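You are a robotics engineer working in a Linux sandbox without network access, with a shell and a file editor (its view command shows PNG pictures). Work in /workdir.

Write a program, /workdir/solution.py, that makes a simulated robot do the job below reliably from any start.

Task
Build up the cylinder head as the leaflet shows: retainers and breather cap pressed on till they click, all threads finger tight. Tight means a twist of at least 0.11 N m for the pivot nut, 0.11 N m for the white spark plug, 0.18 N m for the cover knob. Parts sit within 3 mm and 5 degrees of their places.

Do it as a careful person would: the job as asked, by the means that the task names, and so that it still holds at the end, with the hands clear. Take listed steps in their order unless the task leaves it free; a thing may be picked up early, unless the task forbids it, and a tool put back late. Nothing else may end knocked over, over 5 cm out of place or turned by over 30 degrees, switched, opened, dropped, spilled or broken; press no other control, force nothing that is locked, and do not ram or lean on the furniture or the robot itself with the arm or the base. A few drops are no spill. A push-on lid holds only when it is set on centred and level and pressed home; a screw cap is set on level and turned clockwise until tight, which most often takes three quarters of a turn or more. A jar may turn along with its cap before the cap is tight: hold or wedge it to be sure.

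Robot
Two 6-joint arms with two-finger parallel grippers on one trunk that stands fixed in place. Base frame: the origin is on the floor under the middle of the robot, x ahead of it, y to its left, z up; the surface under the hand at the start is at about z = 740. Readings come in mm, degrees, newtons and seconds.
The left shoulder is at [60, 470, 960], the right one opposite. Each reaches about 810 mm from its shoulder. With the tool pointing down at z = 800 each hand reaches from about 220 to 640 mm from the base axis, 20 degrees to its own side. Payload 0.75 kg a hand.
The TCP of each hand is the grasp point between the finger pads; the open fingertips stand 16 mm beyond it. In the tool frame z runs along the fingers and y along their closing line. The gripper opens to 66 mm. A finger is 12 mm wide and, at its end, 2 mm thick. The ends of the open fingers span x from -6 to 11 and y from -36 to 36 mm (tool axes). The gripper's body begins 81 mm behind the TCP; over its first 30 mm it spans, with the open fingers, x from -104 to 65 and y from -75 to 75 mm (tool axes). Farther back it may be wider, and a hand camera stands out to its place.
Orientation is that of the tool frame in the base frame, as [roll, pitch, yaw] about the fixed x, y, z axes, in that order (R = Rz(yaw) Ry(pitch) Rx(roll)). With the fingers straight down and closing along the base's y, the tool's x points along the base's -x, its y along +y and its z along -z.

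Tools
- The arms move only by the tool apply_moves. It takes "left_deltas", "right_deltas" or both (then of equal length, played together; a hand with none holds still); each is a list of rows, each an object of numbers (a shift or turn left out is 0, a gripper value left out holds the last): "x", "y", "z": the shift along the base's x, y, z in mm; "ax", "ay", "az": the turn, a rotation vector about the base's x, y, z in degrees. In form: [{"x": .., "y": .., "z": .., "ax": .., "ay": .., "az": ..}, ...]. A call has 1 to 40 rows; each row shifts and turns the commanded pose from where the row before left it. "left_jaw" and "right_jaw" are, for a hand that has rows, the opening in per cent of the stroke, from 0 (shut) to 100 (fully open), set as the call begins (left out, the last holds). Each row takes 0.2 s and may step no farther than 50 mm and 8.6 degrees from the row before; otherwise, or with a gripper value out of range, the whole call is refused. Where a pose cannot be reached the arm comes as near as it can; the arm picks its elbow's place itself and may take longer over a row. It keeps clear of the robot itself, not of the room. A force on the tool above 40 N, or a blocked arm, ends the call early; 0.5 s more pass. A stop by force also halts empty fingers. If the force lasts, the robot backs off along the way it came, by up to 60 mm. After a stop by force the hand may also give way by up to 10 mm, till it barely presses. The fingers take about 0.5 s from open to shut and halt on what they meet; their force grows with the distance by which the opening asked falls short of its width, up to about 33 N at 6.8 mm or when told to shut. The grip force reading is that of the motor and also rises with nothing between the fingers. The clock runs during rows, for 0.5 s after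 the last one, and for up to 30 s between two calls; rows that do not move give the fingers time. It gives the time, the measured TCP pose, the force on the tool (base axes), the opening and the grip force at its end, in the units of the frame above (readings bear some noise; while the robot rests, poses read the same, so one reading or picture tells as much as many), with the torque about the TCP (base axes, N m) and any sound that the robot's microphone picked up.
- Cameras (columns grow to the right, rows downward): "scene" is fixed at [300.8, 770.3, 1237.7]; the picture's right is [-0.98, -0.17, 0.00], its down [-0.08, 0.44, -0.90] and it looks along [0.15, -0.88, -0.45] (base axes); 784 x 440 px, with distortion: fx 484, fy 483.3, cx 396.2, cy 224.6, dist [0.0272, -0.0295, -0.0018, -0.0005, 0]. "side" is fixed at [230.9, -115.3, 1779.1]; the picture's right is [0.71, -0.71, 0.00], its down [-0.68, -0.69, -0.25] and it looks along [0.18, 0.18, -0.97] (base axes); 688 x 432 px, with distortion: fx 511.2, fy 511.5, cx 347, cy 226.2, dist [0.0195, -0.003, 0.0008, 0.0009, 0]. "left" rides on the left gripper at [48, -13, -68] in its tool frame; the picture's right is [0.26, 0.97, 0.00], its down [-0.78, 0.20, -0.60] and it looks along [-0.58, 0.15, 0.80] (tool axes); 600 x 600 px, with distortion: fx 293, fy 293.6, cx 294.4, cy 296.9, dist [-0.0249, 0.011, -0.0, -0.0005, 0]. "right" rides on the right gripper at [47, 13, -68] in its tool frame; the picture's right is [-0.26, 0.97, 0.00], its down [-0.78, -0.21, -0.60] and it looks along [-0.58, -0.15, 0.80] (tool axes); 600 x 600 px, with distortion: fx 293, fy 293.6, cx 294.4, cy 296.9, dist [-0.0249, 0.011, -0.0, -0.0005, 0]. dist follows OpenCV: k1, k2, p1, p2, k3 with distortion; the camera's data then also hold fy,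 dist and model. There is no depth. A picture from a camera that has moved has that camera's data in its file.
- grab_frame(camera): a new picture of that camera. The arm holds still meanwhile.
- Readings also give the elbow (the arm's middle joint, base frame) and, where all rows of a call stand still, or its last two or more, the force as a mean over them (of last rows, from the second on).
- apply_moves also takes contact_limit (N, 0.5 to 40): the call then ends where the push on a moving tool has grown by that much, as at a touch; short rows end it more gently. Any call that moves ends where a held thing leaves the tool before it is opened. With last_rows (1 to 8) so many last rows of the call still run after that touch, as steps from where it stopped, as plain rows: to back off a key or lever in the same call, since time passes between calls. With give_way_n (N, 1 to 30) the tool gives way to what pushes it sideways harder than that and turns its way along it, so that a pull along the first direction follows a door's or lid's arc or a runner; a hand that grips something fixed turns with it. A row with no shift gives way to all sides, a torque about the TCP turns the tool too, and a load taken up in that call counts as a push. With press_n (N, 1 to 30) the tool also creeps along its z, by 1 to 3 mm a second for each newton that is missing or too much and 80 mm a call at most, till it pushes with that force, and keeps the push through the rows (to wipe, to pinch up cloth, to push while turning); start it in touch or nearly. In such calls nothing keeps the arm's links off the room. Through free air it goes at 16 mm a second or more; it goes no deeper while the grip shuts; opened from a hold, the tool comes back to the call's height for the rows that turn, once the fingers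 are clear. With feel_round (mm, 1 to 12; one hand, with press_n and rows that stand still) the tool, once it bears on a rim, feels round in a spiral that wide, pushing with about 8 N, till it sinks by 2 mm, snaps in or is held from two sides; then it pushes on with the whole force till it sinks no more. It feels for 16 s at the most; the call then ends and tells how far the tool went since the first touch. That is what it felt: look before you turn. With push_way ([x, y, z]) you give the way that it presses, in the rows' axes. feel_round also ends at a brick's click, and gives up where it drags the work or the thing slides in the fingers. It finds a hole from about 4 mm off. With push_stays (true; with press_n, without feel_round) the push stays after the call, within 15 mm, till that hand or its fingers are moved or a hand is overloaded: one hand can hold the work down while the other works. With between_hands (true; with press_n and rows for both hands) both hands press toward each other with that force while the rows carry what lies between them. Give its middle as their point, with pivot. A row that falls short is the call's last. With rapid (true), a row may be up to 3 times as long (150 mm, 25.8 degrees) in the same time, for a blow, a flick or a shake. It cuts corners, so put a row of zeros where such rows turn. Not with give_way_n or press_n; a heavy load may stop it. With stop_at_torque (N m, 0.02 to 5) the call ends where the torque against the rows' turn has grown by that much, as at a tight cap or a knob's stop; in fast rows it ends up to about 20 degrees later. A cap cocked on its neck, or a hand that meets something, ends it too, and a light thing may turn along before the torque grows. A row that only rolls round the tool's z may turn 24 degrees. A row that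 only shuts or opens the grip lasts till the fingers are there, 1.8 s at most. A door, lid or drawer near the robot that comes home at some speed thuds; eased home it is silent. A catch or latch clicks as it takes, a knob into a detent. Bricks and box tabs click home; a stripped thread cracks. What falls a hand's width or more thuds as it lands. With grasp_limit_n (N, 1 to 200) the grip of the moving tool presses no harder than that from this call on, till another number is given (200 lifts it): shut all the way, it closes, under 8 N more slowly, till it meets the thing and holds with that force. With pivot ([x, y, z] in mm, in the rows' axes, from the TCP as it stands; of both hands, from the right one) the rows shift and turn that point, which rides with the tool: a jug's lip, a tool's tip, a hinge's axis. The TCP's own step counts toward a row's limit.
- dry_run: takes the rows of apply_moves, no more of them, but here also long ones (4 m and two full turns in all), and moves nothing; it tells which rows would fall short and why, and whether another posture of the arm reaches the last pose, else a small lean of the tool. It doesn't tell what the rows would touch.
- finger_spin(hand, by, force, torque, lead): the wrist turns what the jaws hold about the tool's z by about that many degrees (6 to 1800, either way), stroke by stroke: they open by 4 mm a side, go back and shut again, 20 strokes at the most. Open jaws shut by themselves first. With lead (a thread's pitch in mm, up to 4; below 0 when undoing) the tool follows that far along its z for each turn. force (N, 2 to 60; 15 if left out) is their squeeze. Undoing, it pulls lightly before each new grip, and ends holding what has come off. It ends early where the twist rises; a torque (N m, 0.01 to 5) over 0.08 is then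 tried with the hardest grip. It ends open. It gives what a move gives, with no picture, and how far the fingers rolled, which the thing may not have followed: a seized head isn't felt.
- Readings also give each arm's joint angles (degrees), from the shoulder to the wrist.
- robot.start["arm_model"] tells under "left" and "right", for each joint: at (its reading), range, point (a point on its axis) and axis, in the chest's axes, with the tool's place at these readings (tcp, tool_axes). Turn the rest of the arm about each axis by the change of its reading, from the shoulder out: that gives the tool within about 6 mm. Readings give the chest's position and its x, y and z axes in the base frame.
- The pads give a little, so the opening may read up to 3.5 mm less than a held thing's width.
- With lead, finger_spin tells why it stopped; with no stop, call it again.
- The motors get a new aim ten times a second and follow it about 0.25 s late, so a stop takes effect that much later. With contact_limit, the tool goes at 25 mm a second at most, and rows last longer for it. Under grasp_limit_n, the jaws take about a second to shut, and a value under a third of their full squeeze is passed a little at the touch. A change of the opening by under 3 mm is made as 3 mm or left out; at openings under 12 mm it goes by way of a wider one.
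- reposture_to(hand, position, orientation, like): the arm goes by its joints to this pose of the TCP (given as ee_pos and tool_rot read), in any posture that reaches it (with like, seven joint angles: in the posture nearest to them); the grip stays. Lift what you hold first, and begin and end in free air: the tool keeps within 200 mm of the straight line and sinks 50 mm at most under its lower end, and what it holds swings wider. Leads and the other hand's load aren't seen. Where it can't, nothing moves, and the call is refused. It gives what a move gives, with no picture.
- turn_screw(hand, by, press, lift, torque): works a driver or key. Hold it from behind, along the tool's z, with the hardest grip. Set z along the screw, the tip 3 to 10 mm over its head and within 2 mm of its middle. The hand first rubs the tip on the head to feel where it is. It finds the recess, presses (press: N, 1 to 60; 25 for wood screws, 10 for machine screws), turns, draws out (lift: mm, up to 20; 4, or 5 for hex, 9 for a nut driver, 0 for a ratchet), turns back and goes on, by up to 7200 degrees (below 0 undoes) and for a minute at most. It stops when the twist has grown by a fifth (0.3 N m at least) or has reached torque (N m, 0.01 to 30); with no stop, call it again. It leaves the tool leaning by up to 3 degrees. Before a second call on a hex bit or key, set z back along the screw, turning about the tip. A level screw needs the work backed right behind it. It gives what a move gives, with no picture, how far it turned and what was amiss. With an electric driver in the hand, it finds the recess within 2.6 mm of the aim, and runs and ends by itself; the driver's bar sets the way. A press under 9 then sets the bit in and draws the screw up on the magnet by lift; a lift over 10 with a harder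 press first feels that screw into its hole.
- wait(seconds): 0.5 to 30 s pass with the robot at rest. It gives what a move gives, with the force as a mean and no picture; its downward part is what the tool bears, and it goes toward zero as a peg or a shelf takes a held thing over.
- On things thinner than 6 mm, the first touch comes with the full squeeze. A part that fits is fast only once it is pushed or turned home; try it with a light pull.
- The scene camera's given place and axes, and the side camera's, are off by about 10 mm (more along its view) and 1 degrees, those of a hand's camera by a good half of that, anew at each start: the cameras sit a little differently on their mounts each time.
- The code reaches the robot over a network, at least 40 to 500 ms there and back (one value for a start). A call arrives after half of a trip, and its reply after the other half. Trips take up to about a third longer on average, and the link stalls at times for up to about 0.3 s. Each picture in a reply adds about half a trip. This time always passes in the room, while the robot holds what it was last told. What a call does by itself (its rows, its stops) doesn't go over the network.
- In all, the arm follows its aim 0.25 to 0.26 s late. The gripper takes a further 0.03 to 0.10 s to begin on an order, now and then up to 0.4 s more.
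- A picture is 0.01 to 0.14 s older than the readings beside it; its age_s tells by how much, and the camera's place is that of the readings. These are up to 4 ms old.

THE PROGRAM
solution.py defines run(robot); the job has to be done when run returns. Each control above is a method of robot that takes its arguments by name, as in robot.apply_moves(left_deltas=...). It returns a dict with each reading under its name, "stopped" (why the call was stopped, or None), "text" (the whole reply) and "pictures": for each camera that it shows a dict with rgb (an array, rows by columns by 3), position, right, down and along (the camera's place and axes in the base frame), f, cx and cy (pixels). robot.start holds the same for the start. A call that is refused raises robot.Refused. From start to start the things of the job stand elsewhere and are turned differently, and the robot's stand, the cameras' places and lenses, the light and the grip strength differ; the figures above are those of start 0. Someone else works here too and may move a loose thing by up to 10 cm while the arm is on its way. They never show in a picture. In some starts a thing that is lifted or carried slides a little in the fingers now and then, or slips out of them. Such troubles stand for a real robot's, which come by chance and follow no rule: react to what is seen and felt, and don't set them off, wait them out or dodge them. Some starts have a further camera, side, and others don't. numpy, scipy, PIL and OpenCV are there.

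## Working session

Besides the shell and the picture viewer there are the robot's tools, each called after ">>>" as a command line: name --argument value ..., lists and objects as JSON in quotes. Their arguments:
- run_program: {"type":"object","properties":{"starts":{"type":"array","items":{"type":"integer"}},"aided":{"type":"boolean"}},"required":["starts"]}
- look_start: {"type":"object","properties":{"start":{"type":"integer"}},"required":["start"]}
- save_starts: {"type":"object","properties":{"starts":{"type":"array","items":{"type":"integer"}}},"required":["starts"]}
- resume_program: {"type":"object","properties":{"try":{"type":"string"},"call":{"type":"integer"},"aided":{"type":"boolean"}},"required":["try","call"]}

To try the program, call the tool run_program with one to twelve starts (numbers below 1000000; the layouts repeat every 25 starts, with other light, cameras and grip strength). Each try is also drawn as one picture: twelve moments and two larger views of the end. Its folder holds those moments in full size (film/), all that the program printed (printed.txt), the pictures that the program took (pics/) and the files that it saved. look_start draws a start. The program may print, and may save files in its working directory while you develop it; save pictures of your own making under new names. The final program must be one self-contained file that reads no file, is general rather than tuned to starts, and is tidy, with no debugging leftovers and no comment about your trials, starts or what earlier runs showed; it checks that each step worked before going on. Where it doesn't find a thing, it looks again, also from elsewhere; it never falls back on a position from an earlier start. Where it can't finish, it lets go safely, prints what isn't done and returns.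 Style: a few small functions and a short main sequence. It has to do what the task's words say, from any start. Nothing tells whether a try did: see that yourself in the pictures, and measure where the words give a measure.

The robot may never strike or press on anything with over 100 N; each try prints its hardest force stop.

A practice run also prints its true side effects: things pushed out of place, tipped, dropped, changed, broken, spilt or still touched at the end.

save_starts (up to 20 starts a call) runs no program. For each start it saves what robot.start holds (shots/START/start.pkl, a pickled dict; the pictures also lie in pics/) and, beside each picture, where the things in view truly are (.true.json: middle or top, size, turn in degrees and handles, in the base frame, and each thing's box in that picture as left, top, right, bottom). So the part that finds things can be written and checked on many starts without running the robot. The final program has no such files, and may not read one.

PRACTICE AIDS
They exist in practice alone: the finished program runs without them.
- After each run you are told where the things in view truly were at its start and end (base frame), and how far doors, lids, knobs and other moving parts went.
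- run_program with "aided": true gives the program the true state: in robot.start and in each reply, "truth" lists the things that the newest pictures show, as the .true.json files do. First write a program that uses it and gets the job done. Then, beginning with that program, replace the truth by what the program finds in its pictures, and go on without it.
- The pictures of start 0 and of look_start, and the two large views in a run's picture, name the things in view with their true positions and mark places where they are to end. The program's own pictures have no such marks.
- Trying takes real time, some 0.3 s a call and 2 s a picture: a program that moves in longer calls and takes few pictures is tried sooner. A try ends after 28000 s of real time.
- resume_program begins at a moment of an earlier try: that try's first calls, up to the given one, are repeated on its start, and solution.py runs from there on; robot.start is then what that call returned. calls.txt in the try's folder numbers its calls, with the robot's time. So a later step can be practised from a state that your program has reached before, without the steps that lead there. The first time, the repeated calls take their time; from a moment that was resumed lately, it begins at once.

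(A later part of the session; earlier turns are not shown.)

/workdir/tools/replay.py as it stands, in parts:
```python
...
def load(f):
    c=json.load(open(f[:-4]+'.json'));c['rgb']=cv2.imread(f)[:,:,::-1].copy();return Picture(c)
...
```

```bash
cd /workdir && cat src/world.py src/kin.py src/arm.py dev/rec.py
```

```text
from sight import *

# ---------------------------------------------------------------- the work
# Work frame: the origin is on the board under the middle of the head, x points to the leaflet.

BOARD_SIZE, BOARD_MIDDLE, BOARD_THICK = (309, 721), (-30.1, 0), 10
TABLE_HEIGHT = 740
SIDES = (20, -20)


BLOCKS = [(BOARD_SIZE, BOARD_MIDDLE, 0, 0), ((32.6, 82.6), (80.3, 175.5), 4, 29.5),
          ((39.7, 90.9), (82.5, -176.3), 4, 21), ((34.4, 34.4), (18.2, -165.6), 4, 11.3),
          ((159.5, 163.5), (0, 0), 5, 11), ((8, 120), (-52.5, -165), 0, 8), ((8, 120), (-97.5, -165), 0, 8)]
ENGINE = prism(plate((141.6, 100.4), 18.5, 11), 90)
LEAFLET = prism(plate((1, 420), 0, -10, (192, 0)), 300) + np.outer(np.repeat((0, 150), 4), X)
TABLE = prism(plate((3000, 3000), 0, -500), -BOARD_THICK)


def fixtures():
    """The board with its print, the holders and the bare head."""
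    solids = [prism(plate(size, radius, 0 if top else -BOARD_THICK, middle), top) for size, middle, radius, top in BLOCKS]
    solids += [ENGINE, prism(plate((98, 94), 18.5, 90, (18, 0)), 98), post(7.4, 98, 118, (18, 0))]
    for y in SIDES:
        solids += [post(5.5, 98, 128, (18, y)), post(3.8, 128, 147, (18, y)), post(2.6, 104, 127, (-4, y))]
    rims = [ring(11.6, 98, (-54.2, 0)), ring(7.9, 98, (-54.2, 0)), plate((77.2, 71.5), 7.4, 104, (18, 0)),
            ring(7.2, 21, (82.5, -150.6)), ring(3.1, 21, (82.5, -205.8)), ring(4.7, 11.3, (18.2, -165.6))]
    prints = [ring(13.9, 0, (x, y)) for x in (-125, -65) for y in (150, 200)]
    prints += [ring(11.8, 0, (x, 270.1)) for x in (-124.7, -65)]
    prints += [plate((66.8, 25.3), 5, 0, (3.5, y)) for y in (150, 200)]
    prints += [plate((167.2, 172.2), 5, 0), plate((107.2, 104.2), 5, 0, (-15.2, -285.7))]
    return Shape(solids, rims, prints, step=4)


def floor_height(xy):
    """The height of what a thing would rest on there."""
    height = np.full(xy.shape[:-1], -float(BOARD_THICK))
    for size, middle, _, top in BLOCKS:
        height[(np.abs(xy[..., 0] - middle[0]) < size[0] / 2) & (np.abs(xy[..., 1] - middle[1]) < size[1] / 2)] = top
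    return height


BLUE, YELLOW, RED, BLACK, WHITE, STEEL = range(6)
BOARD_COLOUR = np.float32([0.5, 0.72, 0.637])


def backdrop(picture, solids):
    """Masks of the pixels that should show bare board and bare table."""
    height, width = picture.rgb.shape[:2]
    grid = np.float32(np.mgrid[1.5:width:4, 1.5:height:4].T)
    matrix = np.vstack([np.c_[np.diag(picture.focal), picture.centre], Z])
    rays = np.c_[cv2.undistortPoints(grid.reshape(-1, 1, 2), matrix, picture.dist)[:, 0], np.ones(grid.size // 2)]
    rays, eye = rays @ picture.pose[:3, :3].T, picture.pose[:3, 3]
    top, low = (eye + rays * ((eye[2] - z) / np.maximum(-rays[:, 2:], 1e-3)) for z in (0.5, -BOARD_THICK))
    free = (rays[:, 2] < -0.2) & (low[:, 0] > -230) & (np.abs(low[:, :2]) < (290, 520)).all(1)
    for solid in solids + moved(picture.blind, picture.pose):
        free[free] = ~behind(solid, eye, top[free])
    board = floor_height(top) >= 0
    masks = free & board, free & ~board & (floor_height(low) < 0)
    return [cv2.resize(np.float32(m).reshape(grid.shape[:2]), (width, height)) > 0.99 for m in masks]


def tints(picture, solids):
    """How much each pixel looks like each of the parts' colours, from -1 to 1, and where the ground is bare."""
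    board, table = backdrop(picture, solids)
    rgb = cv2.GaussianBlur(np.float32(picture.rgb), (0, 0), 1) + 4
    green = rgb[..., 1] > 1.2 * rgb[..., 0]
    green &= board if (green & board).sum() > 500 else green
    colour = np.log(rgb * BOARD_COLOUR / (np.median(rgb[green], 0) if green.any() else 150 * BOARD_COLOUR))
    red, blue = colour[..., 0] - colour[..., 1], colour[..., 2] - colour[..., 1]
    odd = colour - board[..., None] * np.log(BOARD_COLOUR)
    off_hue = np.hypot(odd[..., 0] - odd[..., 1], odd[..., 2] - odd[..., 1])
    bare, light = board | table, 0
    for blur, spread in ((25, 1.0), (12, 0.3), (8, 0.15)):
        weight = np.float32(bare * np.exp(-(off_hue / 0.12) ** 2 - ((odd[..., 1] - light) / spread) ** 2))
        total, count = (cv2.blur(cv2.blur(a, (3 * blur, 3 * blur)), (3 * blur, 3 * blur)) for a in (weight * odd[..., 1], weight))
        light = (total + 0.01 * light) / (count + 0.01)
    shade = colour[..., 1] - light
    maps = [cv2.dilate((blue - 0.15) / 0.1, np.ones((3, 3))), np.minimum((-blue - 0.3) / 0.12, (0.5 - red) / 0.1),
            (red - 0.5) / 0.2, bare * np.minimum((-shade - 0.65) / 0.25, (red + 0.25) / 0.08),
            bare * np.minimum((shade - np.where(board, -0.2, 0.03)) / 0.1, (0.22 - np.hypot(red, blue)) / 0.08),
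            bare * np.maximum(np.maximum(off_hue / 0.12, np.abs(odd[..., 1] - light) / 0.17) - 1, -0.6)]
    return np.clip(maps, -1, 1), bare
from world import *

# ---------------------------------------------------------------- the arms' build

UPPER, FORE, HAND, BEND = 305.86, 300.0, 199.7, 11.236
LIMITS = np.array([(-170, 170), (-100, 66), (16, 170), (-165, 165), (-100, 121), (-170, 170)])
DOWN = np.diag([-1.0, 1, -1])
STROKE = 66.0
FINGER_TIP = np.array([(-1.32, -0.1, 14.7), (8.43, 0.04, 15), (8.28, 1.9, 15), (-1.3, 1.9, 14.7)])
FINGER_ROOT = np.array([(-13.83, 3.4, -20), (15.03, 3.85, -20), (15.3, 17.28, -20), (-13.8, 17.3, -20)])


def forward(q):
    """The tool's pose, from the shoulder, at these joint angles."""
    waist = turn(q[0] * Z)
    fore = waist @ turn((q[1] + q[2]) * Y)
    tool = fore @ turn(q[3] * Z) @ turn(q[4] * Y) @ turn(q[5] * Z)
    return pose(UPPER * waist @ turn((q[1] + BEND) * Y) @ Z + FORE * fore @ Z + HAND * tool @ Z, tool)


def inverse(tool, near):
    """Joint angles for a pose from the shoulder, the wrist most like `near`; None beyond reach."""
    wrist = tool[:3, 3] - HAND * tool[:3, 2]
    cosine = (wrist @ wrist - UPPER ** 2 - FORE ** 2) / (2 * UPPER * FORE)
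    if abs(cosine) > 1:
        return None
    elbow = np.arccos(cosine)
    lean = np.degrees(np.arctan2(FORE * np.sin(elbow), UPPER + FORE * cosine))
    q = [bearing(wrist), angle(wrist, Z) - lean - BEND, np.degrees(elbow) + BEND]
    m = (turn(q[0] * Z) @ turn((q[1] + q[2]) * Y)).T @ tool[:3, :3]
    ways = [np.r_[q, bearing(s * m[:2, 2]), s * angle(m[:, 2], Z), bearing((-s * m[2, 0], s * m[2, 1]))]
            for s in (1, -1)]
    return min(ways, key=lambda way: np.abs(way - near)[3:5].sum())


def fingers(gap, length=1.0, margin=0.0):
    """Corners of both fingers; `length` 1 reaches 35 mm back from the tips."""
    corners = np.vstack([FINGER_TIP, FINGER_TIP + length * (FINGER_ROOT - FINGER_TIP)])
    corners = corners + margin * np.array([(-1, -1, 1), (1, -1, 1), (1, 1, 1), (-1, 1, 1)] * 2)
    return [(corners + gap / 2 * Y) * (1, s, 1) for s in (1, -1)]


def finger_outline(gap):
    pairs = ((0, 4), (0, 1), (2, 6))
    return Shape([], lines=[finger[[a, b]] for finger in fingers(gap, 0.9) for a, b in pairs], step=1.0)


class Calibration:
    """Kalman filter of what one arm's readings leave out.

    State: the work's place and turn (4), the camera's seat (6), steady (6) and passing (6) joint errors.
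    """

    PRIOR = np.r_[25, 25, 3, 3, 6, 6, 6, 1, 1, 1, 1.5, 1, 1, 3, 2.5, 4, np.zeros(6)]
    PLAY = np.array([0.1, 0.12, 0.12, 0.25, 0.25, 0.3])

    def __init__(self, work, mount):
        self.work, self.mount, self.q = work, mount, None
        self.state, self.spread = np.zeros(22), np.diag(self.PRIOR ** 2)

    def base(self, state=None):
        """The shoulder's pose in the work frame."""
        s = self.state if state is None else state
        return inv(self.work @ pose(s[:3], turn(s[3] * Z)))

    def offset(self, state=None):
        s = self.state if state is None else state
        return s[10:16] + s[16:]

    def tool(self, q, state=None):
        return self.base(state) @ forward(q + self.offset(state))

    def seat(self, state=None):
        return self.mount @ nudge((self.state if state is None else state)[4:10])

    def travel(self, q):
        """The passing errors fade as the joints move."""
        way = 1e3 if self.q is None else np.abs(q - self.q) + 0.1 * np.abs(q - self.q).max()
        keep = np.r_[np.ones(16), np.exp(-(way + 0.3) / 12) * np.ones(6)]
        self.q, self.state = q, self.state * keep
        self.spread = keep[:, None] * self.spread * keep + np.diag((1 - keep ** 2) * np.r_[np.zeros(16), self.PLAY] ** 2)

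    def learn(self, picture, shape, frame_of, least=0.55):
        """Correct the state from a shape that stands at frame_of(state) before the camera."""
        root = np.linalg.cholesky(self.spread + 1e-9 * np.eye(22))
        views, x = [(picture, shape)], np.zeros(22)

        def place(x):
            return [frame_of(self.state + root @ x)]

        found = list(linearise(views, place, x))
        if not found or len(found[0][1]) < 40:
            return 0
        doubt = np.median(norm(found[0][4], axis=(1, 2)))
        if doubt > 4:
            x = search(views, place, x, np.geomspace(doubt, 3, int(doubt ** 0.4) + 7))
        x, information, share = fit(views, place, x, (7, 4, 2, 2))
        self.debug = doubt, x @ x, len(found[0][1])
        if share > least:
            self.state, self.spread = self.state + root @ x, root @ inv(information) @ root.T
        return share
from kin import *

# ---------------------------------------------------------------- moving and looking

SLACK = np.array([0.25, 0.52, 0.3, 0.1, 0.08, 0.18])
PAD = np.array([3.5, 0, 10])


class Setback(Exception):
    """A step went otherwise than planned."""


def sag(q):
    return np.array([0, -norm(forward(q)[:2, 3]) / 390, -0.4 * np.sin(np.radians(q[1] + q[2])), 0, 0, 0])


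def box_points(low, high, step):
    axes = [np.linspace(a, b, max(2, round((b - a) / step) + 1)) for a, b in zip(low, high)]
    return np.array(list(itertools.product(*axes)))


BODY = np.vstack([box_points((-30, -75, -111), (30, 75, -81), 25), box_points((-106, -25, -130), (-30, 25, -81), 25),
                  box_points((30, -35, -100), (68, 35, -62), 25), box_points((-35, -35, -230), (35, 35, -130), 35)])


def hand_points(gap):
    """Points all over the gripper, in the tool's frame."""
    rings = [finger[4:] for length in (0, 0.15, 0.3, 0.5, 0.75, 1, 1.4, 1.9) for finger in fingers(gap, length)]
    return np.vstack([BODY, *rings, *[(r + np.roll(r, 1, 0)) / 2 for r in rings]])


class Arm:
    def __init__(self, robot, side, work, scene):
        self.robot, self.side, self.scene, start = robot, side, scene, robot.start
        self.shoulder = np.round(np.add(start["chest position"], start["arm_model"][side]["point"][1]))
        self.q, self.lead, self.held = np.array([0, 0, 90, 0, 90, 0]), np.zeros(6), None
        self.read(start)
        mount = inv(pose(self.shoulder) @ forward(self.q)) @ Picture(start["pictures"][side]).pose
        self.cal = Calibration(pose(-self.shoulder) @ work, mount)

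    def read(self, reply):
        roll, pitch, yaw = reply[self.side + "_tool_rot"]
        tool = pose(reply[self.side + "_ee_pos"] - self.shoulder, turn(yaw * Z) @ turn(pitch * Y) @ turn(roll * X))
        told = np.array(reply[self.side + "_joint angles"])[[0, 1, 3, 4, 5, 6]]
        told = told * ((-1, 1, 1, -1, 1, -1) if self.side == "left" else 1)
        q = inverse(tool, told)
        self.q = told if q is None or np.abs(q - told).max() > 0.5 else q
        self.gap, self.reply = reply[self.side + "_finger_gap"], reply

    @property
    def tool(self):
        return self.cal.tool(self.q)

    def joints(self, tool, near=None):
        """The readings at which the tool truly has this pose; None if it can't."""
        q = inverse(inv(self.cal.base()) @ tool, np.zeros(6) if near is None else near)
        if q is None:
            return None
        q = q - self.cal.offset()
        return q if ((LIMITS[:, 0] < q) & (q < LIMITS[:, 1])).all() else None

    def call(self, name, **arguments):
        self.read(getattr(self.robot, name)(**arguments))
        return self.reply

    def move(self, path, pace=1.0, rest=1, jaw=None, **options):
        """Run through joint targets, leading each joint by its friction's slack."""
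        start, lead = self.q, self.lead
        aims, here = [start + lead], start
        for q in path:
            lead = np.where(np.abs(q - here) > 0.04, np.sign(q - here) * SLACK, lead)
            way = norm((forward(q) - forward(here))[:3, 3])
            count = int(max(way / 36, np.abs(q - here).sum() / 14, norm(turn_vector(forward(q) @ inv(forward(here)))) / 6.5) / pace) + 1
            aims += [here + lead + (q - here) * (k + 1) / count for k in range(count)]
            here = q
        poses = [forward(q + sag(q)) for q in aims]
        steps = [np.r_[(b - a)[:3, 3], turn_vector(b @ inv(a))] for a, b in zip(poses, poses[1:])]
        rows = [dict(zip(("x", "y", "z", "ax", "ay", "az"), map(float, step))) for step in steps] + [{}] * rest
        if jaw is not None:
            options[self.side + "_jaw"] = float(np.clip(100 * jaw / STROKE, 0, 100))
        for k in range(0, len(rows), 40):
            if self.call("apply_moves", **{self.side + "_deltas": rows[k:k + 40]}, **options)["stopped"]:
                self.lead = np.zeros(6)
                return False
        self.lead = np.clip(aims[-1] - self.q, -SLACK, SLACK)
        return True

    def line(self, start, goal, near):
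        """Joint targets along the straight way between two poses."""
        shift, spin = (goal - start)[:3, 3], turn_vector(goal @ inv(start))
        count, path = int(max(norm(shift) / 20, norm(spin) / 6)) + 1, []
        for t in np.arange(1, count + 1) / count:
            near = self.joints(pose(start[:3, 3] + t * shift, turn(t * spin) @ start[:3, :3]), near)
            if near is None:
                raise Setback("a pose is out of reach")
            path.append(near)
        return path

    def glide(self, goal, **options):
        return self.move(self.line(self.tool, goal, self.q), **options)

    def settle(self, goal, within=(0.6, 1.0), tries=5):
        """Small corrections till the pads are that near, sideways and in height, to where they should be."""
        for _ in range(tries):
            miss = apply(goal, PAD) - apply(self.tool, PAD)
            if norm(miss[:2]) < within[0] and abs(miss[2]) < within[1]:
                return True
            self.glide(goal)
        return False

    def grip(self, gap, **options):
        self.move([], rest=5 if options else 3, jaw=gap, **options)

    def points(self, gap=None):
        points = hand_points(self.gap if gap is None else gap)
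        return points if self.held is None else np.vstack([points, apply(self.hold, self.held.kind.shape.corners)])

    def raised(self, q, rise):
        """Joints with the wrist that much higher, and drawn in where the reach ends."""
        wrist = forward(q)[:3, 3] - HAND * forward(q)[:3, 2] + rise * Z
        out = norm(wrist[:2])
        wrist[:2] *= min(out - 0.25 * rise, np.sqrt(max(590 ** 2 - wrist[2] ** 2, 0))) / out
        high = inverse(pose(wrist + HAND * forward(q)[:3, 2], forward(q)[:3, :3]), q)
        return np.r_[high[:3], q[3], np.clip(q[4] + (q - high)[1:3].sum() * (abs(q[3]) < 45), *LIMITS[4]), q[5]]

    def travel(self, goal, jaw=None):
        """Go to joint angles by the lowest way that keeps clear of the room."""
        points, solids = self.points(max(self.gap, jaw or 0)), self.scene.obstacles(self.held)

        def room(q):
            return depth_outside(solids, apply(self.cal.tool(q), points)).min()

        need = min(20, room(self.q) - 4, room(goal) - 4)
        rises = sorted(itertools.product((0, 40, 80, 130, 190, 260), repeat=2), key=sum)
        for up, down in rises:
            path = [self.raised(self.q, up)] * (up > 0) + [self.raised(goal, down)] * (down > 0) + [goal]
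            legs = zip([self.q] + path, path)
            if all(room(a + t * (b - a)) > need for a, b in legs for t in np.linspace(0, 1, int(np.abs(b - a).max() / 2) + 2)):
                if self.move(path, jaw=jaw):
                    return
                raise Setback("the arm was stopped on its way: " + self.reply["stopped"])
        raise Setback("no free way")

    def snap(self):
        picture = Picture(self.robot.grab_frame(camera=self.side)["pictures"][self.side])
        q = inverse(pose(-self.shoulder) @ picture.pose @ inv(self.cal.mount), self.q)
        if q is not None and np.abs(q - self.q).max() < 2:
            self.q = q
        self.cal.travel(self.q)
        return picture

    def look(self, fit_fingers=False):
        """A picture whose pose, in the work frame, is fitted to the fixtures in it."""
        picture, cal = self.snap(), self.cal
        if fit_fingers:
            picture.finger_share = cal.learn(picture, finger_outline(self.gap), lambda s: inv(cal.seat(s)))
        picture.fingers = moved([faces(f) for f in fingers(self.gap, 2.2, 0.5)], inv(cal.seat()))
        picture.blind = list(picture.fingers)
        if self.held is not None:
            picture.blind += moved(self.held.kind.shape.solids, inv(cal.seat()) @ self.hold)
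        picture.share = cal.learn(picture, self.scene.fixtures, lambda s: inv(cal.tool(self.q, s) @ cal.seat(s)))
        picture.pose, picture.blind = self.tool @ cal.seat(), picture.fingers
        return picture
import pickle,time
class Rec:
    """Wraps the robot and logs every call."""
    def __init__(s,robot): s._r=robot;s.start=robot.start;s.Refused=robot.Refused;s.log=[];s.truth=robot.start.get('truth')
    def __getattr__(s,name):
        f=getattr(s._r,name)
        def call(**k):
            t=time.time();r=f(**k)
            s.log.append(dict(name=name,args=k,real=time.time()-t,reply={a:b for a,b in r.items() if a!='pictures'}));return r
        return call
    def note(s,**k): s.log.append(dict(name='note',**k))
    def save(s): pickle.dump(s.log,open('log.pkl','wb'))
```

View /workdir/start0/pics/000_scene.png

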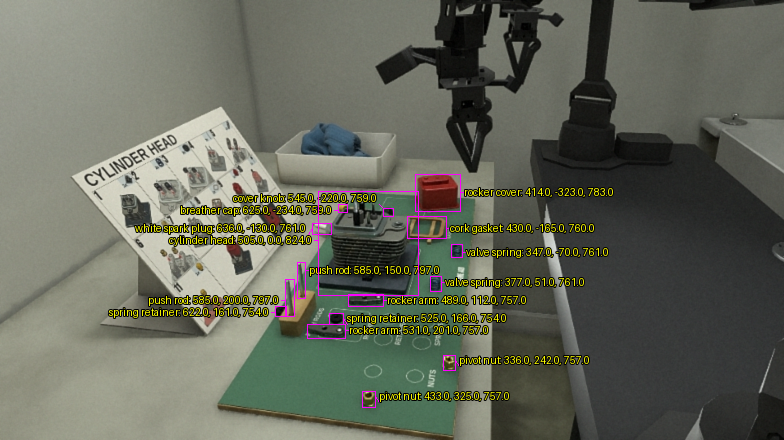

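```bash
cd /workdir && cat tools/replay.py tools/lay.py tools/mont.py tools/rect.py; python tools/lay.py | cut -c1-260; ls shots/0 shots/0/pics; cat shots/0/pics/*scene.true.json | head -c 2500
```

```text
import sys,glob,pickle,json,time; sys.path.insert(0,'/workdir/src')
from kin import *
np.set_printoptions(suppress=True,linewidth=200,precision=2)
MOUNT=pickle.load(open('/workdir/v/mount.pkl','rb'))
def load(f):
    c=json.load(open(f[:-4]+'.json'));c['rgb']=cv2.imread(f)[:,:,::-1].copy();return Picture(c)
def draw(pic,shape,frame,im=None,sc=1,col=(255,0,255)):
    if im is None: im=cv2.resize(pic.rgb[:,:,::-1],None,fx=sc,fy=sc,interpolation=cv2.INTER_CUBIC)
    for u,v in pic.outline(shape,frame)[1]: cv2.circle(im,(int(((u+.5)*sc-.5)*16),int(((v+.5)*sc-.5)*16)),12,col,-1,cv2.LINE_AA,4)
    return im
def shoulder(h): return np.array([60,470 if h=='left' else -470,960.])
FIX=fixtures()
if __name__=='__main__':
  out={}
  for d in sorted(glob.glob('runs/005_*')):
    L=pickle.load(open(d+'/log.pkl','rb'));H=pickle.load(open(d+'/info.pkl','rb'))[0];G=[e for e in L if e['name']=='grab_frame']
    fs=[f for f in sorted(glob.glob(d+'/pics/*.png')) if '000_' not in f]
    for h in('left','right'):
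        cal=Calibration(pose(H+[15,-20,750]-shoulder(h)),MOUNT[h]);o=[];D=[];t=time.time()
        for f,e in zip(fs,G):
            if h not in f[-10:]: continue
            pic=load(f);q=inverse(pose(-shoulder(h))@pic.pose@inv(MOUNT[h]),np.array([0,0,0,0,90,0]));gap=e['last'][h+'_finger_gap']
            cal.travel(q);pic.blind=moved([faces(c) for c in fingers(gap,2.2,.5)],inv(cal.seat()))
            s=cal.learn(pic,FIX,lambda s:inv(cal.tool(q,s)@cal.seat(s)));o.append(f'{s:.2f}/{cal.debug[0]:.0f}/{cal.debug[1]:.0f}');D.append((f,gap,q,s))
        print(d[9:],h[0],' '.join(o));print('      ',cal.state[:16].round(1),np.sqrt(np.diag(cal.spread))[4:10],round(time.time()-t));out[d,h]=cal.state,cal.spread,D
  pickle.dump(out,open('v/handeye.pkl','wb'))
import pickle, json, glob, numpy as np
for s in range(25):
    st=pickle.load(open(f'shots/{s}/start.pkl','rb'))
    th={}
    for f in glob.glob(f'shots/{s}/pics/*.true.json'):
        for t in json.load(open(f))['things']:
            th[(t['name'],tuple(t['centre']))]=t
    print('==',s,list(st['pictures']),st['chest position'],st['left_ee_pos'],st['right_ee_pos'], 'scene',st['pictures']['scene']['position'], st['pictures']['scene']['rgb'].shape)
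    print('   '+'; '.join(f"{k[0].split()[-1]} {int(k[1][0])},{int(k[1][1])},{int(k[1][2])} y{int(t['yaw'])} t{t['tilt']}" for k,t in sorted(th.items())))
import sys,cv2,numpy as np,os
# usage: mont.py out cols scale [rot] files...
out,cols,sc=sys.argv[1],int(sys.argv[2]),float(sys.argv[3]); fs=sys.argv[4:]
rot=False
if fs[0]=='rot': rot=True; fs=fs[1:]
ims=[]
for f in fs:
    im=cv2.imread(f)
    if rot: im=im[::-1,::-1].copy()
    im=cv2.resize(im,None,fx=sc,fy=sc,interpolation=cv2.INTER_CUBIC if sc>1 else cv2.INTER_AREA)
    cv2.putText(im,os.path.basename(f)[:-4],(4,14),0,0.5,(0,255,255),1); ims.append(im)
H=max(i.shape[0] for i in ims);W=max(i.shape[1] for i in ims)
rows=(len(ims)+cols-1)//cols
M=np.zeros((rows*H,cols*W,3),np.uint8)
for k,im in enumerate(ims): M[k//cols*H:k//cols*H+im.shape[0],k%cols*W:k%cols*W+im.shape[1]]=im
cv2.imwrite(out,M)
import sys; sys.path.insert(0,'/workdir/tools')
from replay import *
TR=pickle.load(open('v/tracked.pkl','rb'))
def near(name,n,maxd=400,steep=0):
    c=[]
    for d,(D,th) in TR.items():
        for t in th:
            if name not in t['name']: continue
            for e in D:
                if e['share']<.7: continue
                p=apply(inv(e['pose']),[t['at']]);pic=PIC;pic.blind=e['blind'];r=max(t['size'])*.45
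                if pic.shows(apply(inv(e['pose']),t['at']+r*np.r_[np.eye(3)[:2],-np.eye(3)[:2],[[0,0,0]]])).all() and unit(e['pose'][:3,3]-t['at'])[2]>steep: c.append((norm(p),e,t))
    c.sort(key=lambda a:a[0]);return c[:n]
PIC=load('runs/004_start11/pics/108_left.png')
def rectify(e,origin,u,v,ru,rv,k=8):
    pic=load(e['f']);a,b=np.meshgrid(np.arange(-ru*k,ru*k)/k,np.arange(-rv*k,rv*k)/k)
    uv=pic.pixels(apply(inv(e['pose']),origin+a[...,None]*u-b[...,None]*v));im=cv2.remap(pic.rgb[:,:,::-1],np.float32(uv),None,cv2.INTER_CUBIC);im=(255*(im/255.)**.7).astype(np.uint8)
    for x in range(-ru//5*5,ru,5): cv2.line(im,((x+ru)*k,0),((x+ru)*k,14 if x%10 else 28),(0,255,255) if x else (0,0,255));cv2.line(im,((x+ru)*k,2*rv*k),((x+ru)*k,2*rv*k-14),(0,255,255))
    for y in range(-rv//5*5,rv,5): cv2.line(im,(0,(rv-y)*k),(14,(rv-y)*k),(0,255,255) if y else (0,0,255))
    return im
if __name__=='__main__':
    rows=[]
    for name in('plug','knob','cap'):
        ims=[]
        for d,e,t in near(name,2,steep=.75):
            print(name,e['f'],int(d),t['yaw'],t['tilt'],t['size'],t['at']);eye=e['pose'][:3,3]
            ims.append(rectify(e,t['at'],X,Y,45,45,5));ims.append(rectify(e,t['at']+0,turn(t['yaw']*Z)@X,turn(t['yaw']*Z)@Y,45,45,5))
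        rows.append(np.hstack(ims))
    cv2.imwrite('v/a.png',np.vstack(rows))
== 0 ['scene', 'right', 'left', 'side'] [0.0, 0.2, 960.2] [322.9, 145.0, 1035.8] [261.0, -125.4, 1097.4] scene [ 300.8  770.3 1237.7] (440, 784, 3)
   cap 625,-234,759 y-119 t90; gasket 430,-165,760 y-90 t0; knob 545,-220,759 y-65 t81; head 505,0,824 y-90 t0; nut 336,242,757 y-148 t0; nut 433,325,757 y11 t0; rod 585,150,797 y-90 t0; rod 585,200,797 y-90 t0; arm 489,112,757 y104 t0; arm 531,201,757 y89 t0;
== 1 ['scene', 'right', 'left', 'side'] [0.0, 0.0, 960.0] [280.9, 67.3, 1043.7] [354.7, -321.0, 1103.8] scene [ 348.3  709.2 1118.8] (440, 784, 3)
   cap 454,-262,759 y-102 t90; gasket 380,-315,760 y-90 t0; knob 581,-227,755 y-4 t71; head 455,-150,824 y-90 t0; nut 360,220,750 y-87 t43; nut 416,175,757 y-73 t0; rod 535,0,797 y-90 t0; rod 535,50,797 y-90 t0; arm 480,33,757 y-19 t0; arm 574,-28,757 y-156 t0
== 2 ['scene', 'right', 'left', 'side'] [-0.0, -0.1, 959.9] [348.2, 55.7, 998.3] [356.2, -268.8, 1045.8] scene [ 300.3  664.6 1076.1] (440, 784, 3)
   cap 580,-147,759 y-73 t89; gasket 380,-365,760 y-90 t0; knob 590,-274,755 y-8 t71; head 455,-200,824 y-90 t0; nut 328,151,757 y143 t0; nut 362,159,757 y-85 t0; rod 535,-50,797 y-90 t0; rod 535,0,797 y-90 t0; arm 308,-217,757 y149 t0; arm 485,1,757 y177 t0; 
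== 3 ['scene', 'right', 'left', 'side'] [0.0, -0.0, 960.0] [281.9, 215.3, 1129.7] [347.4, -52.4, 998.3] scene [ 194.5 1265.4 1241.1] (440, 784, 3)
   cap 553,64,749 y-2 t90; gasket 330,-65,760 y-90 t0; knob 536,-147,753 y-127 t90; head 405,100,824 y-90 t0; nut 375,358,757 y21 t0; nut 462,412,757 y70 t0; rod 485,250,797 y-90 t0; rod 485,300,797 y-90 t0; arm 370,252,757 y-163 t0; arm 533,294,756 y-118 t23;
== 4 ['scene', 'right', 'left', 'side'] [-0.1, 0.0, 960.0] [351.0, 33.2, 997.1] [336.2, -248.7, 1042.2] scene [ 723.6  950.6 1279. ] (440, 784, 3)
   cap 507,-287,760 y-57 t90; gasket 430,-315,760 y-90 t0; knob 612,-217,762 y-36 t105; head 505,-150,824 y-90 t0; nut 384,175,757 y-26 t0; nut 451,100,757 y-114 t0; rod 585,0,797 y-90 t0; rod 585,50,797 y-90 t0; arm 475,-33,757 y89 t0; arm 549,68,757 y162 t0;
== 5 ['scene', 'right', 'left', 'side'] [-0.0, -0.2, 959.9] [352.4, 20.0, 998.4] [298.0, -190.6, 1099.2] scene [-9.0000e-01  9.1300e+02  1.3323e+03] (440, 784, 3)
   cap 499,-318,759 y45 t90; gasket 380,-315,760 y-90 t0; knob 570,-155,753 y123 t90; head 455,-150,824 y-90 t0; nut 403,156,757 y140 t0; nut 418,123,757 y-176 t0; rod 535,0,797 y-90 t0; rod 535,50,797 y-90 t0; arm 408,-35,757 y-64 t0; arm 503,31,757 y-169 t0;
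== 6 ['scene', 'right', 'left', 'side'] [0.0, 0.1, 960.1] [288.6, 9.6, 1030.2] [417.4, -320.9, 1020.9] scene [ 119.6  578.1 1253.8] (440, 784, 3)
   cap 612,-194,749 y111 t90; gasket 380,-315,760 y-90 t0; knob 577,-362,753 y-145 t90; head 455,-150,824 y-90 t0; nut 347,173,757 y26 t0; nut 444,152,757 y34 t0; rod 535,0,797 y-90 t0; rod 535,50,797 y-90 t0; arm 302,-129,757 y38 t0; arm 492,2,757 y178 t0; co
== 7 ['scene', 'right', 'left', 'side'] [0.1, -0.0, 959.9] [281.6, 66.1, 1072.5] [362.6, -206.0, 1000.3] scene [ 344.2  716.7 1296.6] (440, 784, 3)
   cap 603,-240,749 y-64 t90; gasket 380,-265,760 y-90 t0; knob 628,-143,749 y-146 t81; head 455,-100,824 y-90 t0; nut 356,198,757 y-72 t0; nut 370,257,757 y8 t0; rod 535,50,797 y-90 t0; rod 535,100,797 y-90 t0; arm 289,103,757 y-167 t0; arm 493,75,757 y168 t0
== 8 ['scene', 'right', 'left', 'side'] [-0.0, -0.2, 960.1] [323.6, 141.8, 999.8] [331.2, -121.1, 1032.5] scene [ 174.2  729.2 1275.3] (440, 784, 3)
   cap 603,-134,749 y155 t90; gasket 380,-215,760 y-90 t0; knob 569,-275,753 y166 t90; head 455,-50,824 y-90 t0; nut 333,296,757 y54 t0; nut 362,189,757 y89 t0; rod 535,100,797 y-90 t0; rod 535,150,797 y-90 t0; arm 397,134,757 y92 t0; arm 589,47,754 y45 t21; c
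== 9 ['scene', 'right', 'left', 'side'] [-0.2, -0.0, 960.1] [334.4, 707.0, 1041.5] [269.0, -105.5, 1074.4] scene [-384.4 -448.3 1288.2] (440, 784, 3)
   cap 562,-150,759 y58 t90; gasket 380,-215,760 y-90 t0; knob 603,-208,749 y18 t80; head 455,-50,824 y-90 t0; nut 321,290,757 y126 t0; nut 536,211,757 y-52 t0; rod 535,100,797 y-90 t0; rod 535,150,797 y-90 t0; arm 392,100,757 y159 t0; arm 460,89,757 y11 t0; c
== 10 ['scene', 'right', 'left', 'side'] [0.1, 0.1, 960.0] [277.1, 84.9, 1073.9] [323.9, -141.6, 1000.2] scene [-201.6  542.5 1262.6] (440, 784, 3)
   cap 457,-184,759 y-96 t90; gasket 380,-215,760 y-90 t0; knob 635,-28,749 y-165 t81; head 455,-50,824 y-90 t0; nut 303,291,757 y-61 t0; nut 345,240,757 y163 t0; rod 535,100,797 y-90 t0; rod 535,150,797 y-90 t0; arm 322,-48,757 y-141 t0; arm 447,169,757 y-149
== 11 ['scene', 'right', 'left', 'side'] [-0.1, 0.0, 960.1] [350.2, 38.5, 997.1] [329.3, -317.5, 1079.6] scene [-150.8  487.6 1235.2] (440, 784, 3)
   cap 426,-408,759 y-53 t90; gasket 330,-365,760 y-90 t0; knob 550,-351,749 y15 t80; head 405,-200,824 y-90 t0; nut 362,66,757 y84 t0; nut 387,147,757 y45 t0; rod 485,-50,797 y-90 t0; rod 485,0,797 y-90 t0; arm 372,-14,757 y74 t0; arm 443,9,757 y38 t0; cover 
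== 12 ['scene', 'right', 'left', 'side'] [-0.0, 0.0, 960.1] [286.1, 42.1, 1061.7] [367.1, -336.5, 1083.8] scene [ 246.2 1006.1 1298.4] (440, 784, 3)
   cap 576,-292,759 y36 t90; gasket 380,-315,760 y-90 t0; knob 632,-127,749 y154 t81; head 455,-150,824 y-90 t0; nut 304,153,757 y-18 t0; nut 488,124,757 y-161 t0; rod 535,0,797 y-90 t0; rod 535,50,797 y-90 t0; arm 459,0,757 y-90 t0; arm 473,48,757 y-84 t0; co
== 13 ['scene', 'right', 'left', 'side'] [-0.1, -0.2, 960.1] [300.4, 188.6, 1118.0] [341.3, -83.8, 998.0] scene [  50.7  834.1 1219.5] (440, 784, 3)
   cap 480,-165,759 y167 t90; gasket 380,-115,760 y-90 t0; knob 620,83,749 y-6 t80; head 455,50,824 y-90 t0; nut 353,367,757 y-179 t0; nut 419,441,747 y-144 t180; rod 535,200,797 y-90 t0; rod 535,250,797 y-90 t0; arm 319,79,757 y-129 t0; arm 459,250,757 y-90 t
== 14 ['scene', 'right', 'left', 'side'] [-0.0, 0.0, 960.1] [350.1, 40.8, 997.3] [329.0, -258.2, 1078.5] scene [ 441.5  668.9 1252.8] (440, 784, 3)
   cap 501,-323,759 y-171 t90; gasket 380,-315,760 y-90 t0; knob 569,-306,759 y-152 t81; head 455,-150,824 y-90 t0; nut 296,121,757 y34 t0; nut 427,183,757 y-85 t0; rod 535,0,797 y-90 t0; rod 535,50,797 y-90 t0; arm 459,50,757 y-90 t0; arm 481,-9,757 y-52 t0; 
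== 15 ['scene', 'right', 'left', 'side'] [0.1, 0.0, 960.0] [324.3, 140.7, 1050.1] [399.7, -224.1, 999.5] scene [ 230.2  713.9 1301.3] (440, 784, 3)
   cap 602,21,749 y55 t90; gasket 380,-215,760 y-90 t0; knob 586,-43,755 y18 t71; head 455,-50,824 y-90 t0; nut 336,220,757 y111 t0; nut 530,266,757 y135 t0; rod 535,100,797 y-90 t0; rod 535,150,797 y-90 t0; arm 412,144,757 y0 t0; arm 585,148,756 y107 t19; cov
== 16 ['scene', 'right', 'left', 'side'] [-0.1, -0.0, 960.0] [332.5, 119.8, 999.2] [261.1, -125.8, 1078.1] scene [  76.6  771.2 1228.2] (440, 784, 3)
   cap 483,-186,759 y-92 t90; gasket 380,-215,760 y-90 t0; knob 589,-137,755 y-51 t71; head 455,-50,824 y-90 t0; nut 346,307,757 y66 t0; nut 443,262,757 y133 t0; rod 535,100,797 y-90 t0; rod 535,150,797 y-90 t0; arm 383,161,757 y-2 t0; arm 587,133,755 y-55 t20
== 17 ['scene', 'right', 'left', 'side'] [0.0, -0.0, 959.9] [371.4, 373.4, 1043.8] [350.5, -21.4, 997.3] scene [ 128.  1213.5 1268.4] (440, 784, 3)
   cap 548,-13,749 y-12 t90; gasket 330,-65,760 y-90 t0; knob 417,-82,765 y-110 t92; head 405,100,824 y-90 t0; nut 446,386,757 y-108 t0; nut 498,376,757 y-77 t0; rod 485,250,797 y-90 t0; rod 485,300,797 y-90 t0; arm 382,233,757 y158 t0; arm 535,311,755 y58 t21
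== 18 ['scene', 'right', 'left', 'side'] [0.1, -0.1, 960.0] [377.7, 177.7, 1000.0] [334.9, -110.8, 999.0] scene [  14.7 1059.4 1435.1] (440, 784, 3)
   cap 572,-183,759 y150 t90; gasket 380,-165,760 y-90 t0; knob 564,24,760 y-30 t100; head 455,0,824 y-90 t0; nut 429,352,757 y-164 t0; nut 495,246,757 y148 t0; rod 535,150,797 y-90 t0; rod 535,200,797 y-90 t0; arm 382,211,757 y135 t0; arm 599,192,749 y-84 t90
== 19 ['scene', 'right', 'left', 'side'] [0.3, -0.0, 960.1] [407.8, 567.3, 983.4] [354.3, -376.5, 1100.5] scene [  91.3  958.9 1222. ] (440, 784, 3)
   cap 571,-200,759 y-7 t90; gasket 380,-415,760 y-90 t0; knob 492,-380,765 y76 t91; head 455,-250,824 y-90 t0; nut 330,107,757 y6 t0; nut 362,101,757 y-110 t0; rod 535,-100,797 y-90 t0; rod 535,-50,797 y-90 t0; arm 488,-117,757 y171 t0; arm 589,-58,751 y-180 
== 20 ['scene', 'right', 'left', 'side'] [-0.3, -0.1, 960.1] [288.8, 6.4, 1059.6] [399.2, -358.2, 1105.5] scene [ 192.   533.4 1192.3] (440, 784, 3)
   cap 499,-336,760 y-156 t90; gasket 380,-365,760 y-90 t0; knob 632,-296,749 y-115 t80; head 455,-200,824 y-90 t0; nut 446,53,757 y61 t0; nut 537,70,757 y-40 t0; rod 535,-50,797 y-90 t0; rod 535,0,797 y-90 t0; arm 306,-197,757 y-8 t0; arm 348,-192,757 y11 t0;
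== 21 ['scene', 'right', 'left', 'side'] [0.0, 0.1, 960.1] [330.2, 127.0, 999.6] [368.7, -196.0, 1032.7] scene [ 396.8  626.6 1288.3] (440, 784, 3)
   cap 511,-212,759 y155 t90; gasket 330,-265,760 y-90 t0; knob 489,-342,759 y-13 t80; head 405,-100,824 y-90 t0; nut 362,138,757 y59 t0; nut 505,159,757 y-110 t0; rod 485,50,797 y-90 t0; rod 485,100,797 y-90 t0; arm 276,-112,757 y-157 t0; arm 385,50,757 y-162
== 22 ['scene', 'right', 'left', 'side'] [0.0, -0.2, 959.9] [343.7, 82.2, 1039.1] [296.1, -194.1, 1111.4] scene [-240.4  414.5 1189.1] (440, 784, 3)
   cap 602,-282,749 y-84 t90; gasket 380,-315,760 y-90 t0; knob 500,-353,765 y-65 t91; head 455,-150,824 y-90 t0; nut 389,109,757 y-88 t0; nut 517,153,757 y14 t0; rod 535,0,797 y-90 t0; rod 535,50,797 y-90 t0; arm 451,8,757 y-70 t0; arm 578,-35,757 y-139 t0; c
== 23 ['scene', 'right', 'left', 'side'] [0.2, -0.1, 959.9] [298.3, 191.9, 1082.5] [348.5, -48.6, 998.0] scene [  48.7  814.8 1149.4] (440, 784, 3)
   cap 574,77,759 y-172 t90; gasket 380,-115,760 y-90 t0; knob 477,-85,759 y82 t81; head 455,50,824 y-90 t0; nut 352,296,757 y-47 t0; nut 362,378,757 y-173 t0; rod 535,200,797 y-90 t0; rod 535,250,797 y-90 t0; arm 459,200,757 y-90 t0; arm 597,272,749 y-88 t90;
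== 24 ['scene', 'right', 'left', 'side'] [0.1, 0.2, 959.9] [348.9, 54.8, 1023.1] [357.4, -216.3, 1064.8] scene [ 650.7  650.6 1229.6] (440, 784, 3)
   cap 575,-328,759 y-127 t90; gasket 380,-315,760 y-90 t0; knob 621,-281,749 y13 t80; head 455,-150,824 y-90 t0; nut 305,235,748 y1 t90; nut 541,155,757 y-5 t0; rod 535,0,797 y-90 t0; rod 535,50,797 y-90 t0; arm 468,52,757 y69 t0; arm 491,-25,757 y44 t0; cove
shots/0:
pics
start.pkl

shots/0/pics:
000_left.json
000_left.png
000_left.true.json
000_right.json
000_right.png
000_right.true.json
000_scene.json
000_scene.png
000_scene.true.json
000_side.json
000_side.png
000_side.true.json
{"time_s": 0.0, "things": [{"name": "valve spring", "centre": [377.0, 51.0, 761.0], "size": [20.0, 19.0, 22.0], "yaw": 42.0, "tilt": 0, "foot_top_z": [750.0, 772.0], "box": [430, 276, 441, 291]}, {"name": "push rod", "centre": [585.0, 150.0, 797.0], "size": [7.0, 7.0, 94.0], "yaw": -90.0, "tilt": 0, "foot_top_z": [750.0, 844.0], "box": [297, 262, 305, 298]}, {"name": "rocker arm", "centre": [531.0, 201.0, 757.0], "size": [18.0, 60.0, 13.0], "yaw": 89.0, "tilt": 0, "foot_top_z": [750.0, 764.0], "box": [307, 324, 345, 338]}, {"name": "valve spring", "centre": [347.0, -70.0, 761.0], "size": [20.0, 19.0, 22.0], "yaw": -115.0, "tilt": 0, "foot_top_z": [750.0, 772.0], "box": [451, 244, 462, 257]}, {"name": "push rod", "centre": [585.0, 200.0, 797.0], "size": [7.0, 7.0, 94.0], "yaw": -90.0, "tilt": 0, "foot_top_z": [750.0, 844.0], "box": [285, 279, 294, 316]}, {"name": "rocker arm", "centre": [489.0, 112.0, 757.0], "size": [18.0, 60.0, 13.0], "yaw": 104.0, "tilt": 0, "foot_top_z": [750.0, 764.0], "box": [348, 294, 383, 306]}, {"name": "cork gasket", "centre": [430.0, -165.0, 760.0], "size": [94.0, 98.0, 4.0], "yaw": -90.0, "tilt": 0, "foot_top_z": [758.0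, 762.0], "box": [407, 216, 446, 238]}, {"name": "rocker cover", "centre": [414.0, -323.0, 783.0], "size": [94.0, 98.0, 65.0], "yaw": -71.0, "tilt": 0, "foot_top_z": [750.0, 815.0], "box": [415, 174, 460, 211]}, {"name": "spring retainer", "centre": [525.0, 166.0, 754.0], "size": [21.0, 20.0, 7.0], "yaw": 105.0, "tilt": 0, "foot_top_z": [750.0, 757.0], "box": [329, 313, 343, 324]}, {"name": "pivot nut", "centre": [433.0, 325.0, 757.0], "size": [17.0, 16.0, 13.0], "yaw": 11.0, "tilt": 0, "foot_top_z": [750.0, 763.0], "box": [362, 391, 375, 407]}, {"name": "spring retainer", "centre": [622.0, 161.0, 754.0], "size": [21.0, 20.0, 7.0], "yaw": 93.0, "tilt": 0, "foot_top_z": [750.0, 757.0], "box": [275, 306, 286, 316]}, {"name": "pivot nut", "centre": [336.0, 242.0, 757.0], "size": [17.0, 16.0, 13.0], "yaw": -148.0, "tilt": 0, "foot_top_z": [750.0, 763.0], "box": [443, 355, 455, 370]}, {"name": "white spark plug", "centre": [636.0, -130.0, 761.0], "size": [24.0, 21.0, 77.0], "yaw": 70.0, "tilt": 90, "foot_top_z": [750.0, 771.0], "box": [312, 223, 331, 234]}, {"name": "cover knob", "centre": [545.0, -220.0, 759.0], "size": [27.0, 27.0, 76.0], "yaw": -65.0, "tilt": 81, "foot_top_z": [737.0, 781.0], "box": [383, 208, 393, 216]}, {"name": "breather cap", "centre": [625.0, -234.0, 759.0], "size": [18.0, 18.0, 24.0], "yaw": -
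```

```bash
cd /workdir && ls runs/004_start11/pics/*.png | wc -l; python tools/mont.py v/a.png 8 0.33 rot $(ls runs/004_start11/pics/*.png | grep -v 000_) 
```

```text
50
```

View /workdir/v/a.png

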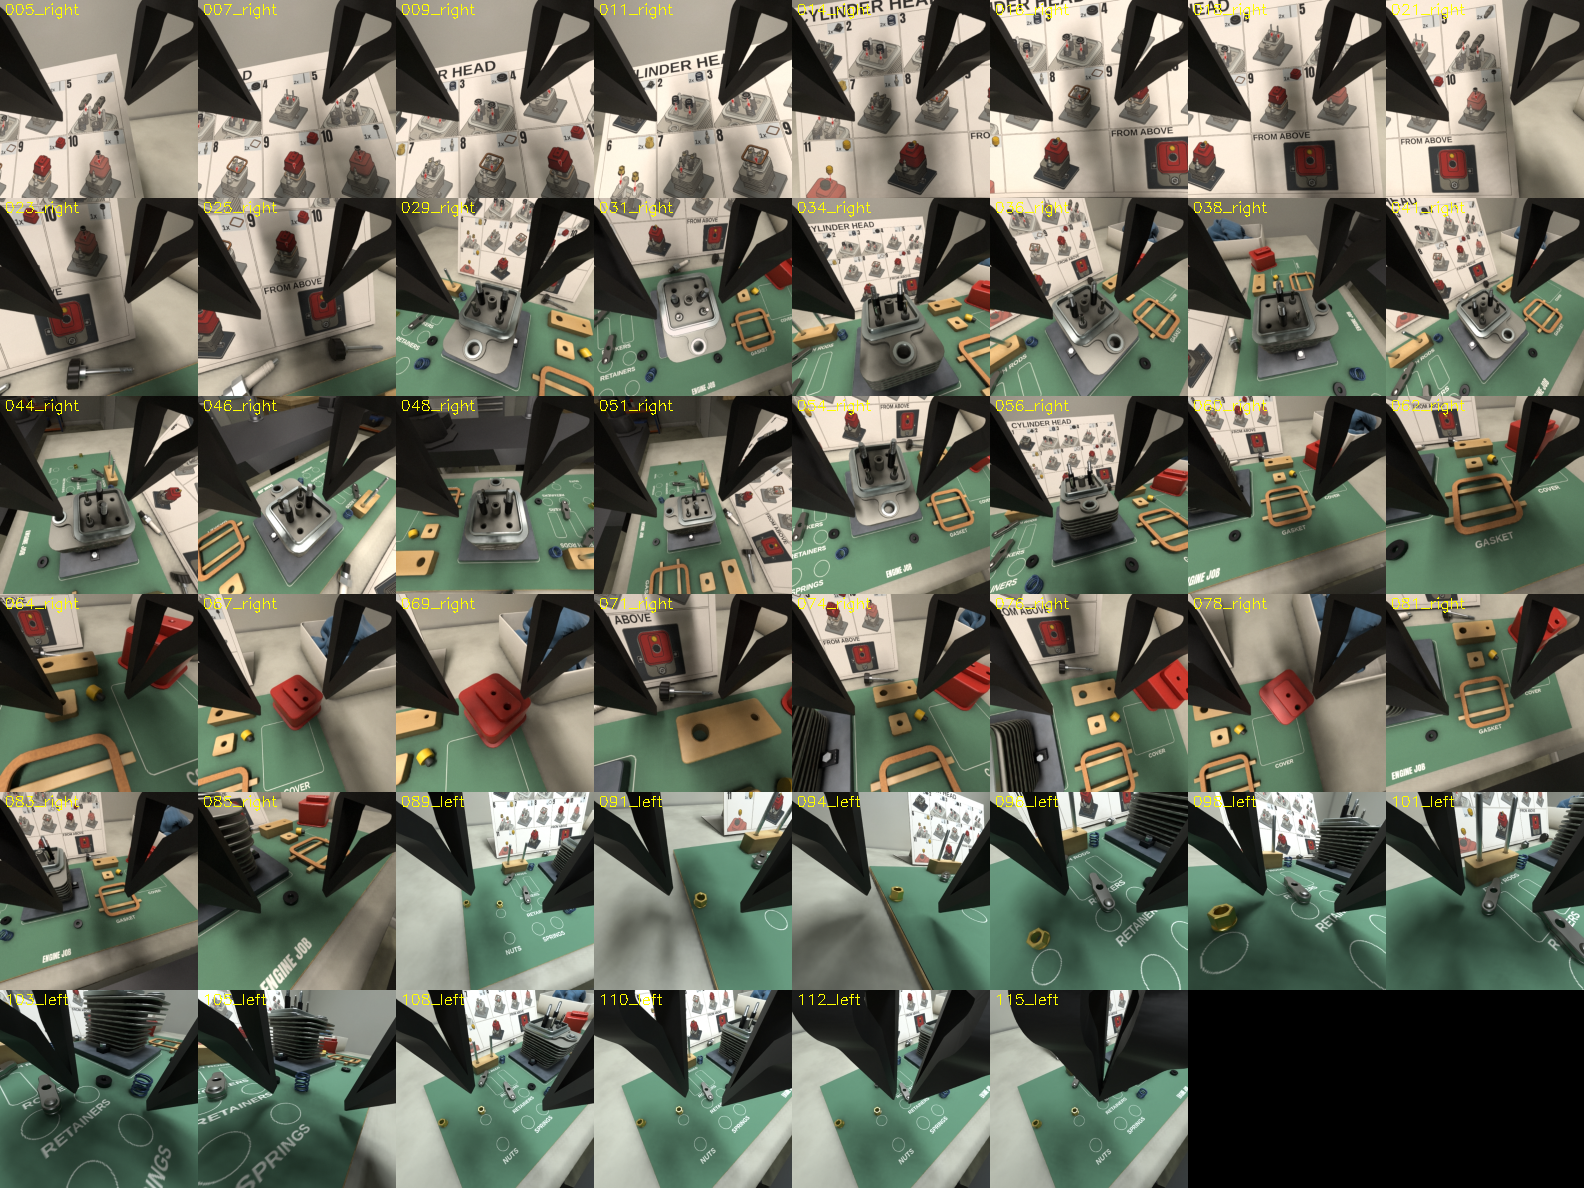

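```bash
cd /workdir && python - <<'E'
import pickle,json,glob,numpy as np
st=pickle.load(open('shots/0/start.pkl','rb'))
print(st['arm_model']['right'].keys()); print(st['arm_model']['right']['range'])
names=set()
for s in range(25):
    for f in glob.glob(f'shots/{s}/pics/*.true.json'):
        for t in json.load(open(f))['things']: names.add(t['name'])
print(names)
print([s for s in range(25) if 'side' not in pickle.load(open(f'shots/{s}/start.pkl','rb'))['pictures']])
E
python tools/mont.py v/a.png 3 0.75 $(for s in 0 1 3 7 11 13 17 19 21; do cp shots/$s/pics/000_side.png /tmp/s$s.png; echo /tmp/s$s.png; done)
```

```text
dict_keys(['at', 'range', 'point', 'axis', 'slides', 'tcp', 'tool_axes'])
[[-175.0, 175.0], [-104.0, 70.0], [0.0, 0.0], [2.0, 178.0], [-175.0, 175.0], [-105.0, 126.0], [-175.0, 175.0]]
{'push rod', 'breather cap', 'cork gasket', 'pivot nut', 'rocker arm', 'cylinder head', 'valve spring', 'rocker cover', 'spring retainer', 'white spark plug', 'cover knob'}
[]
```

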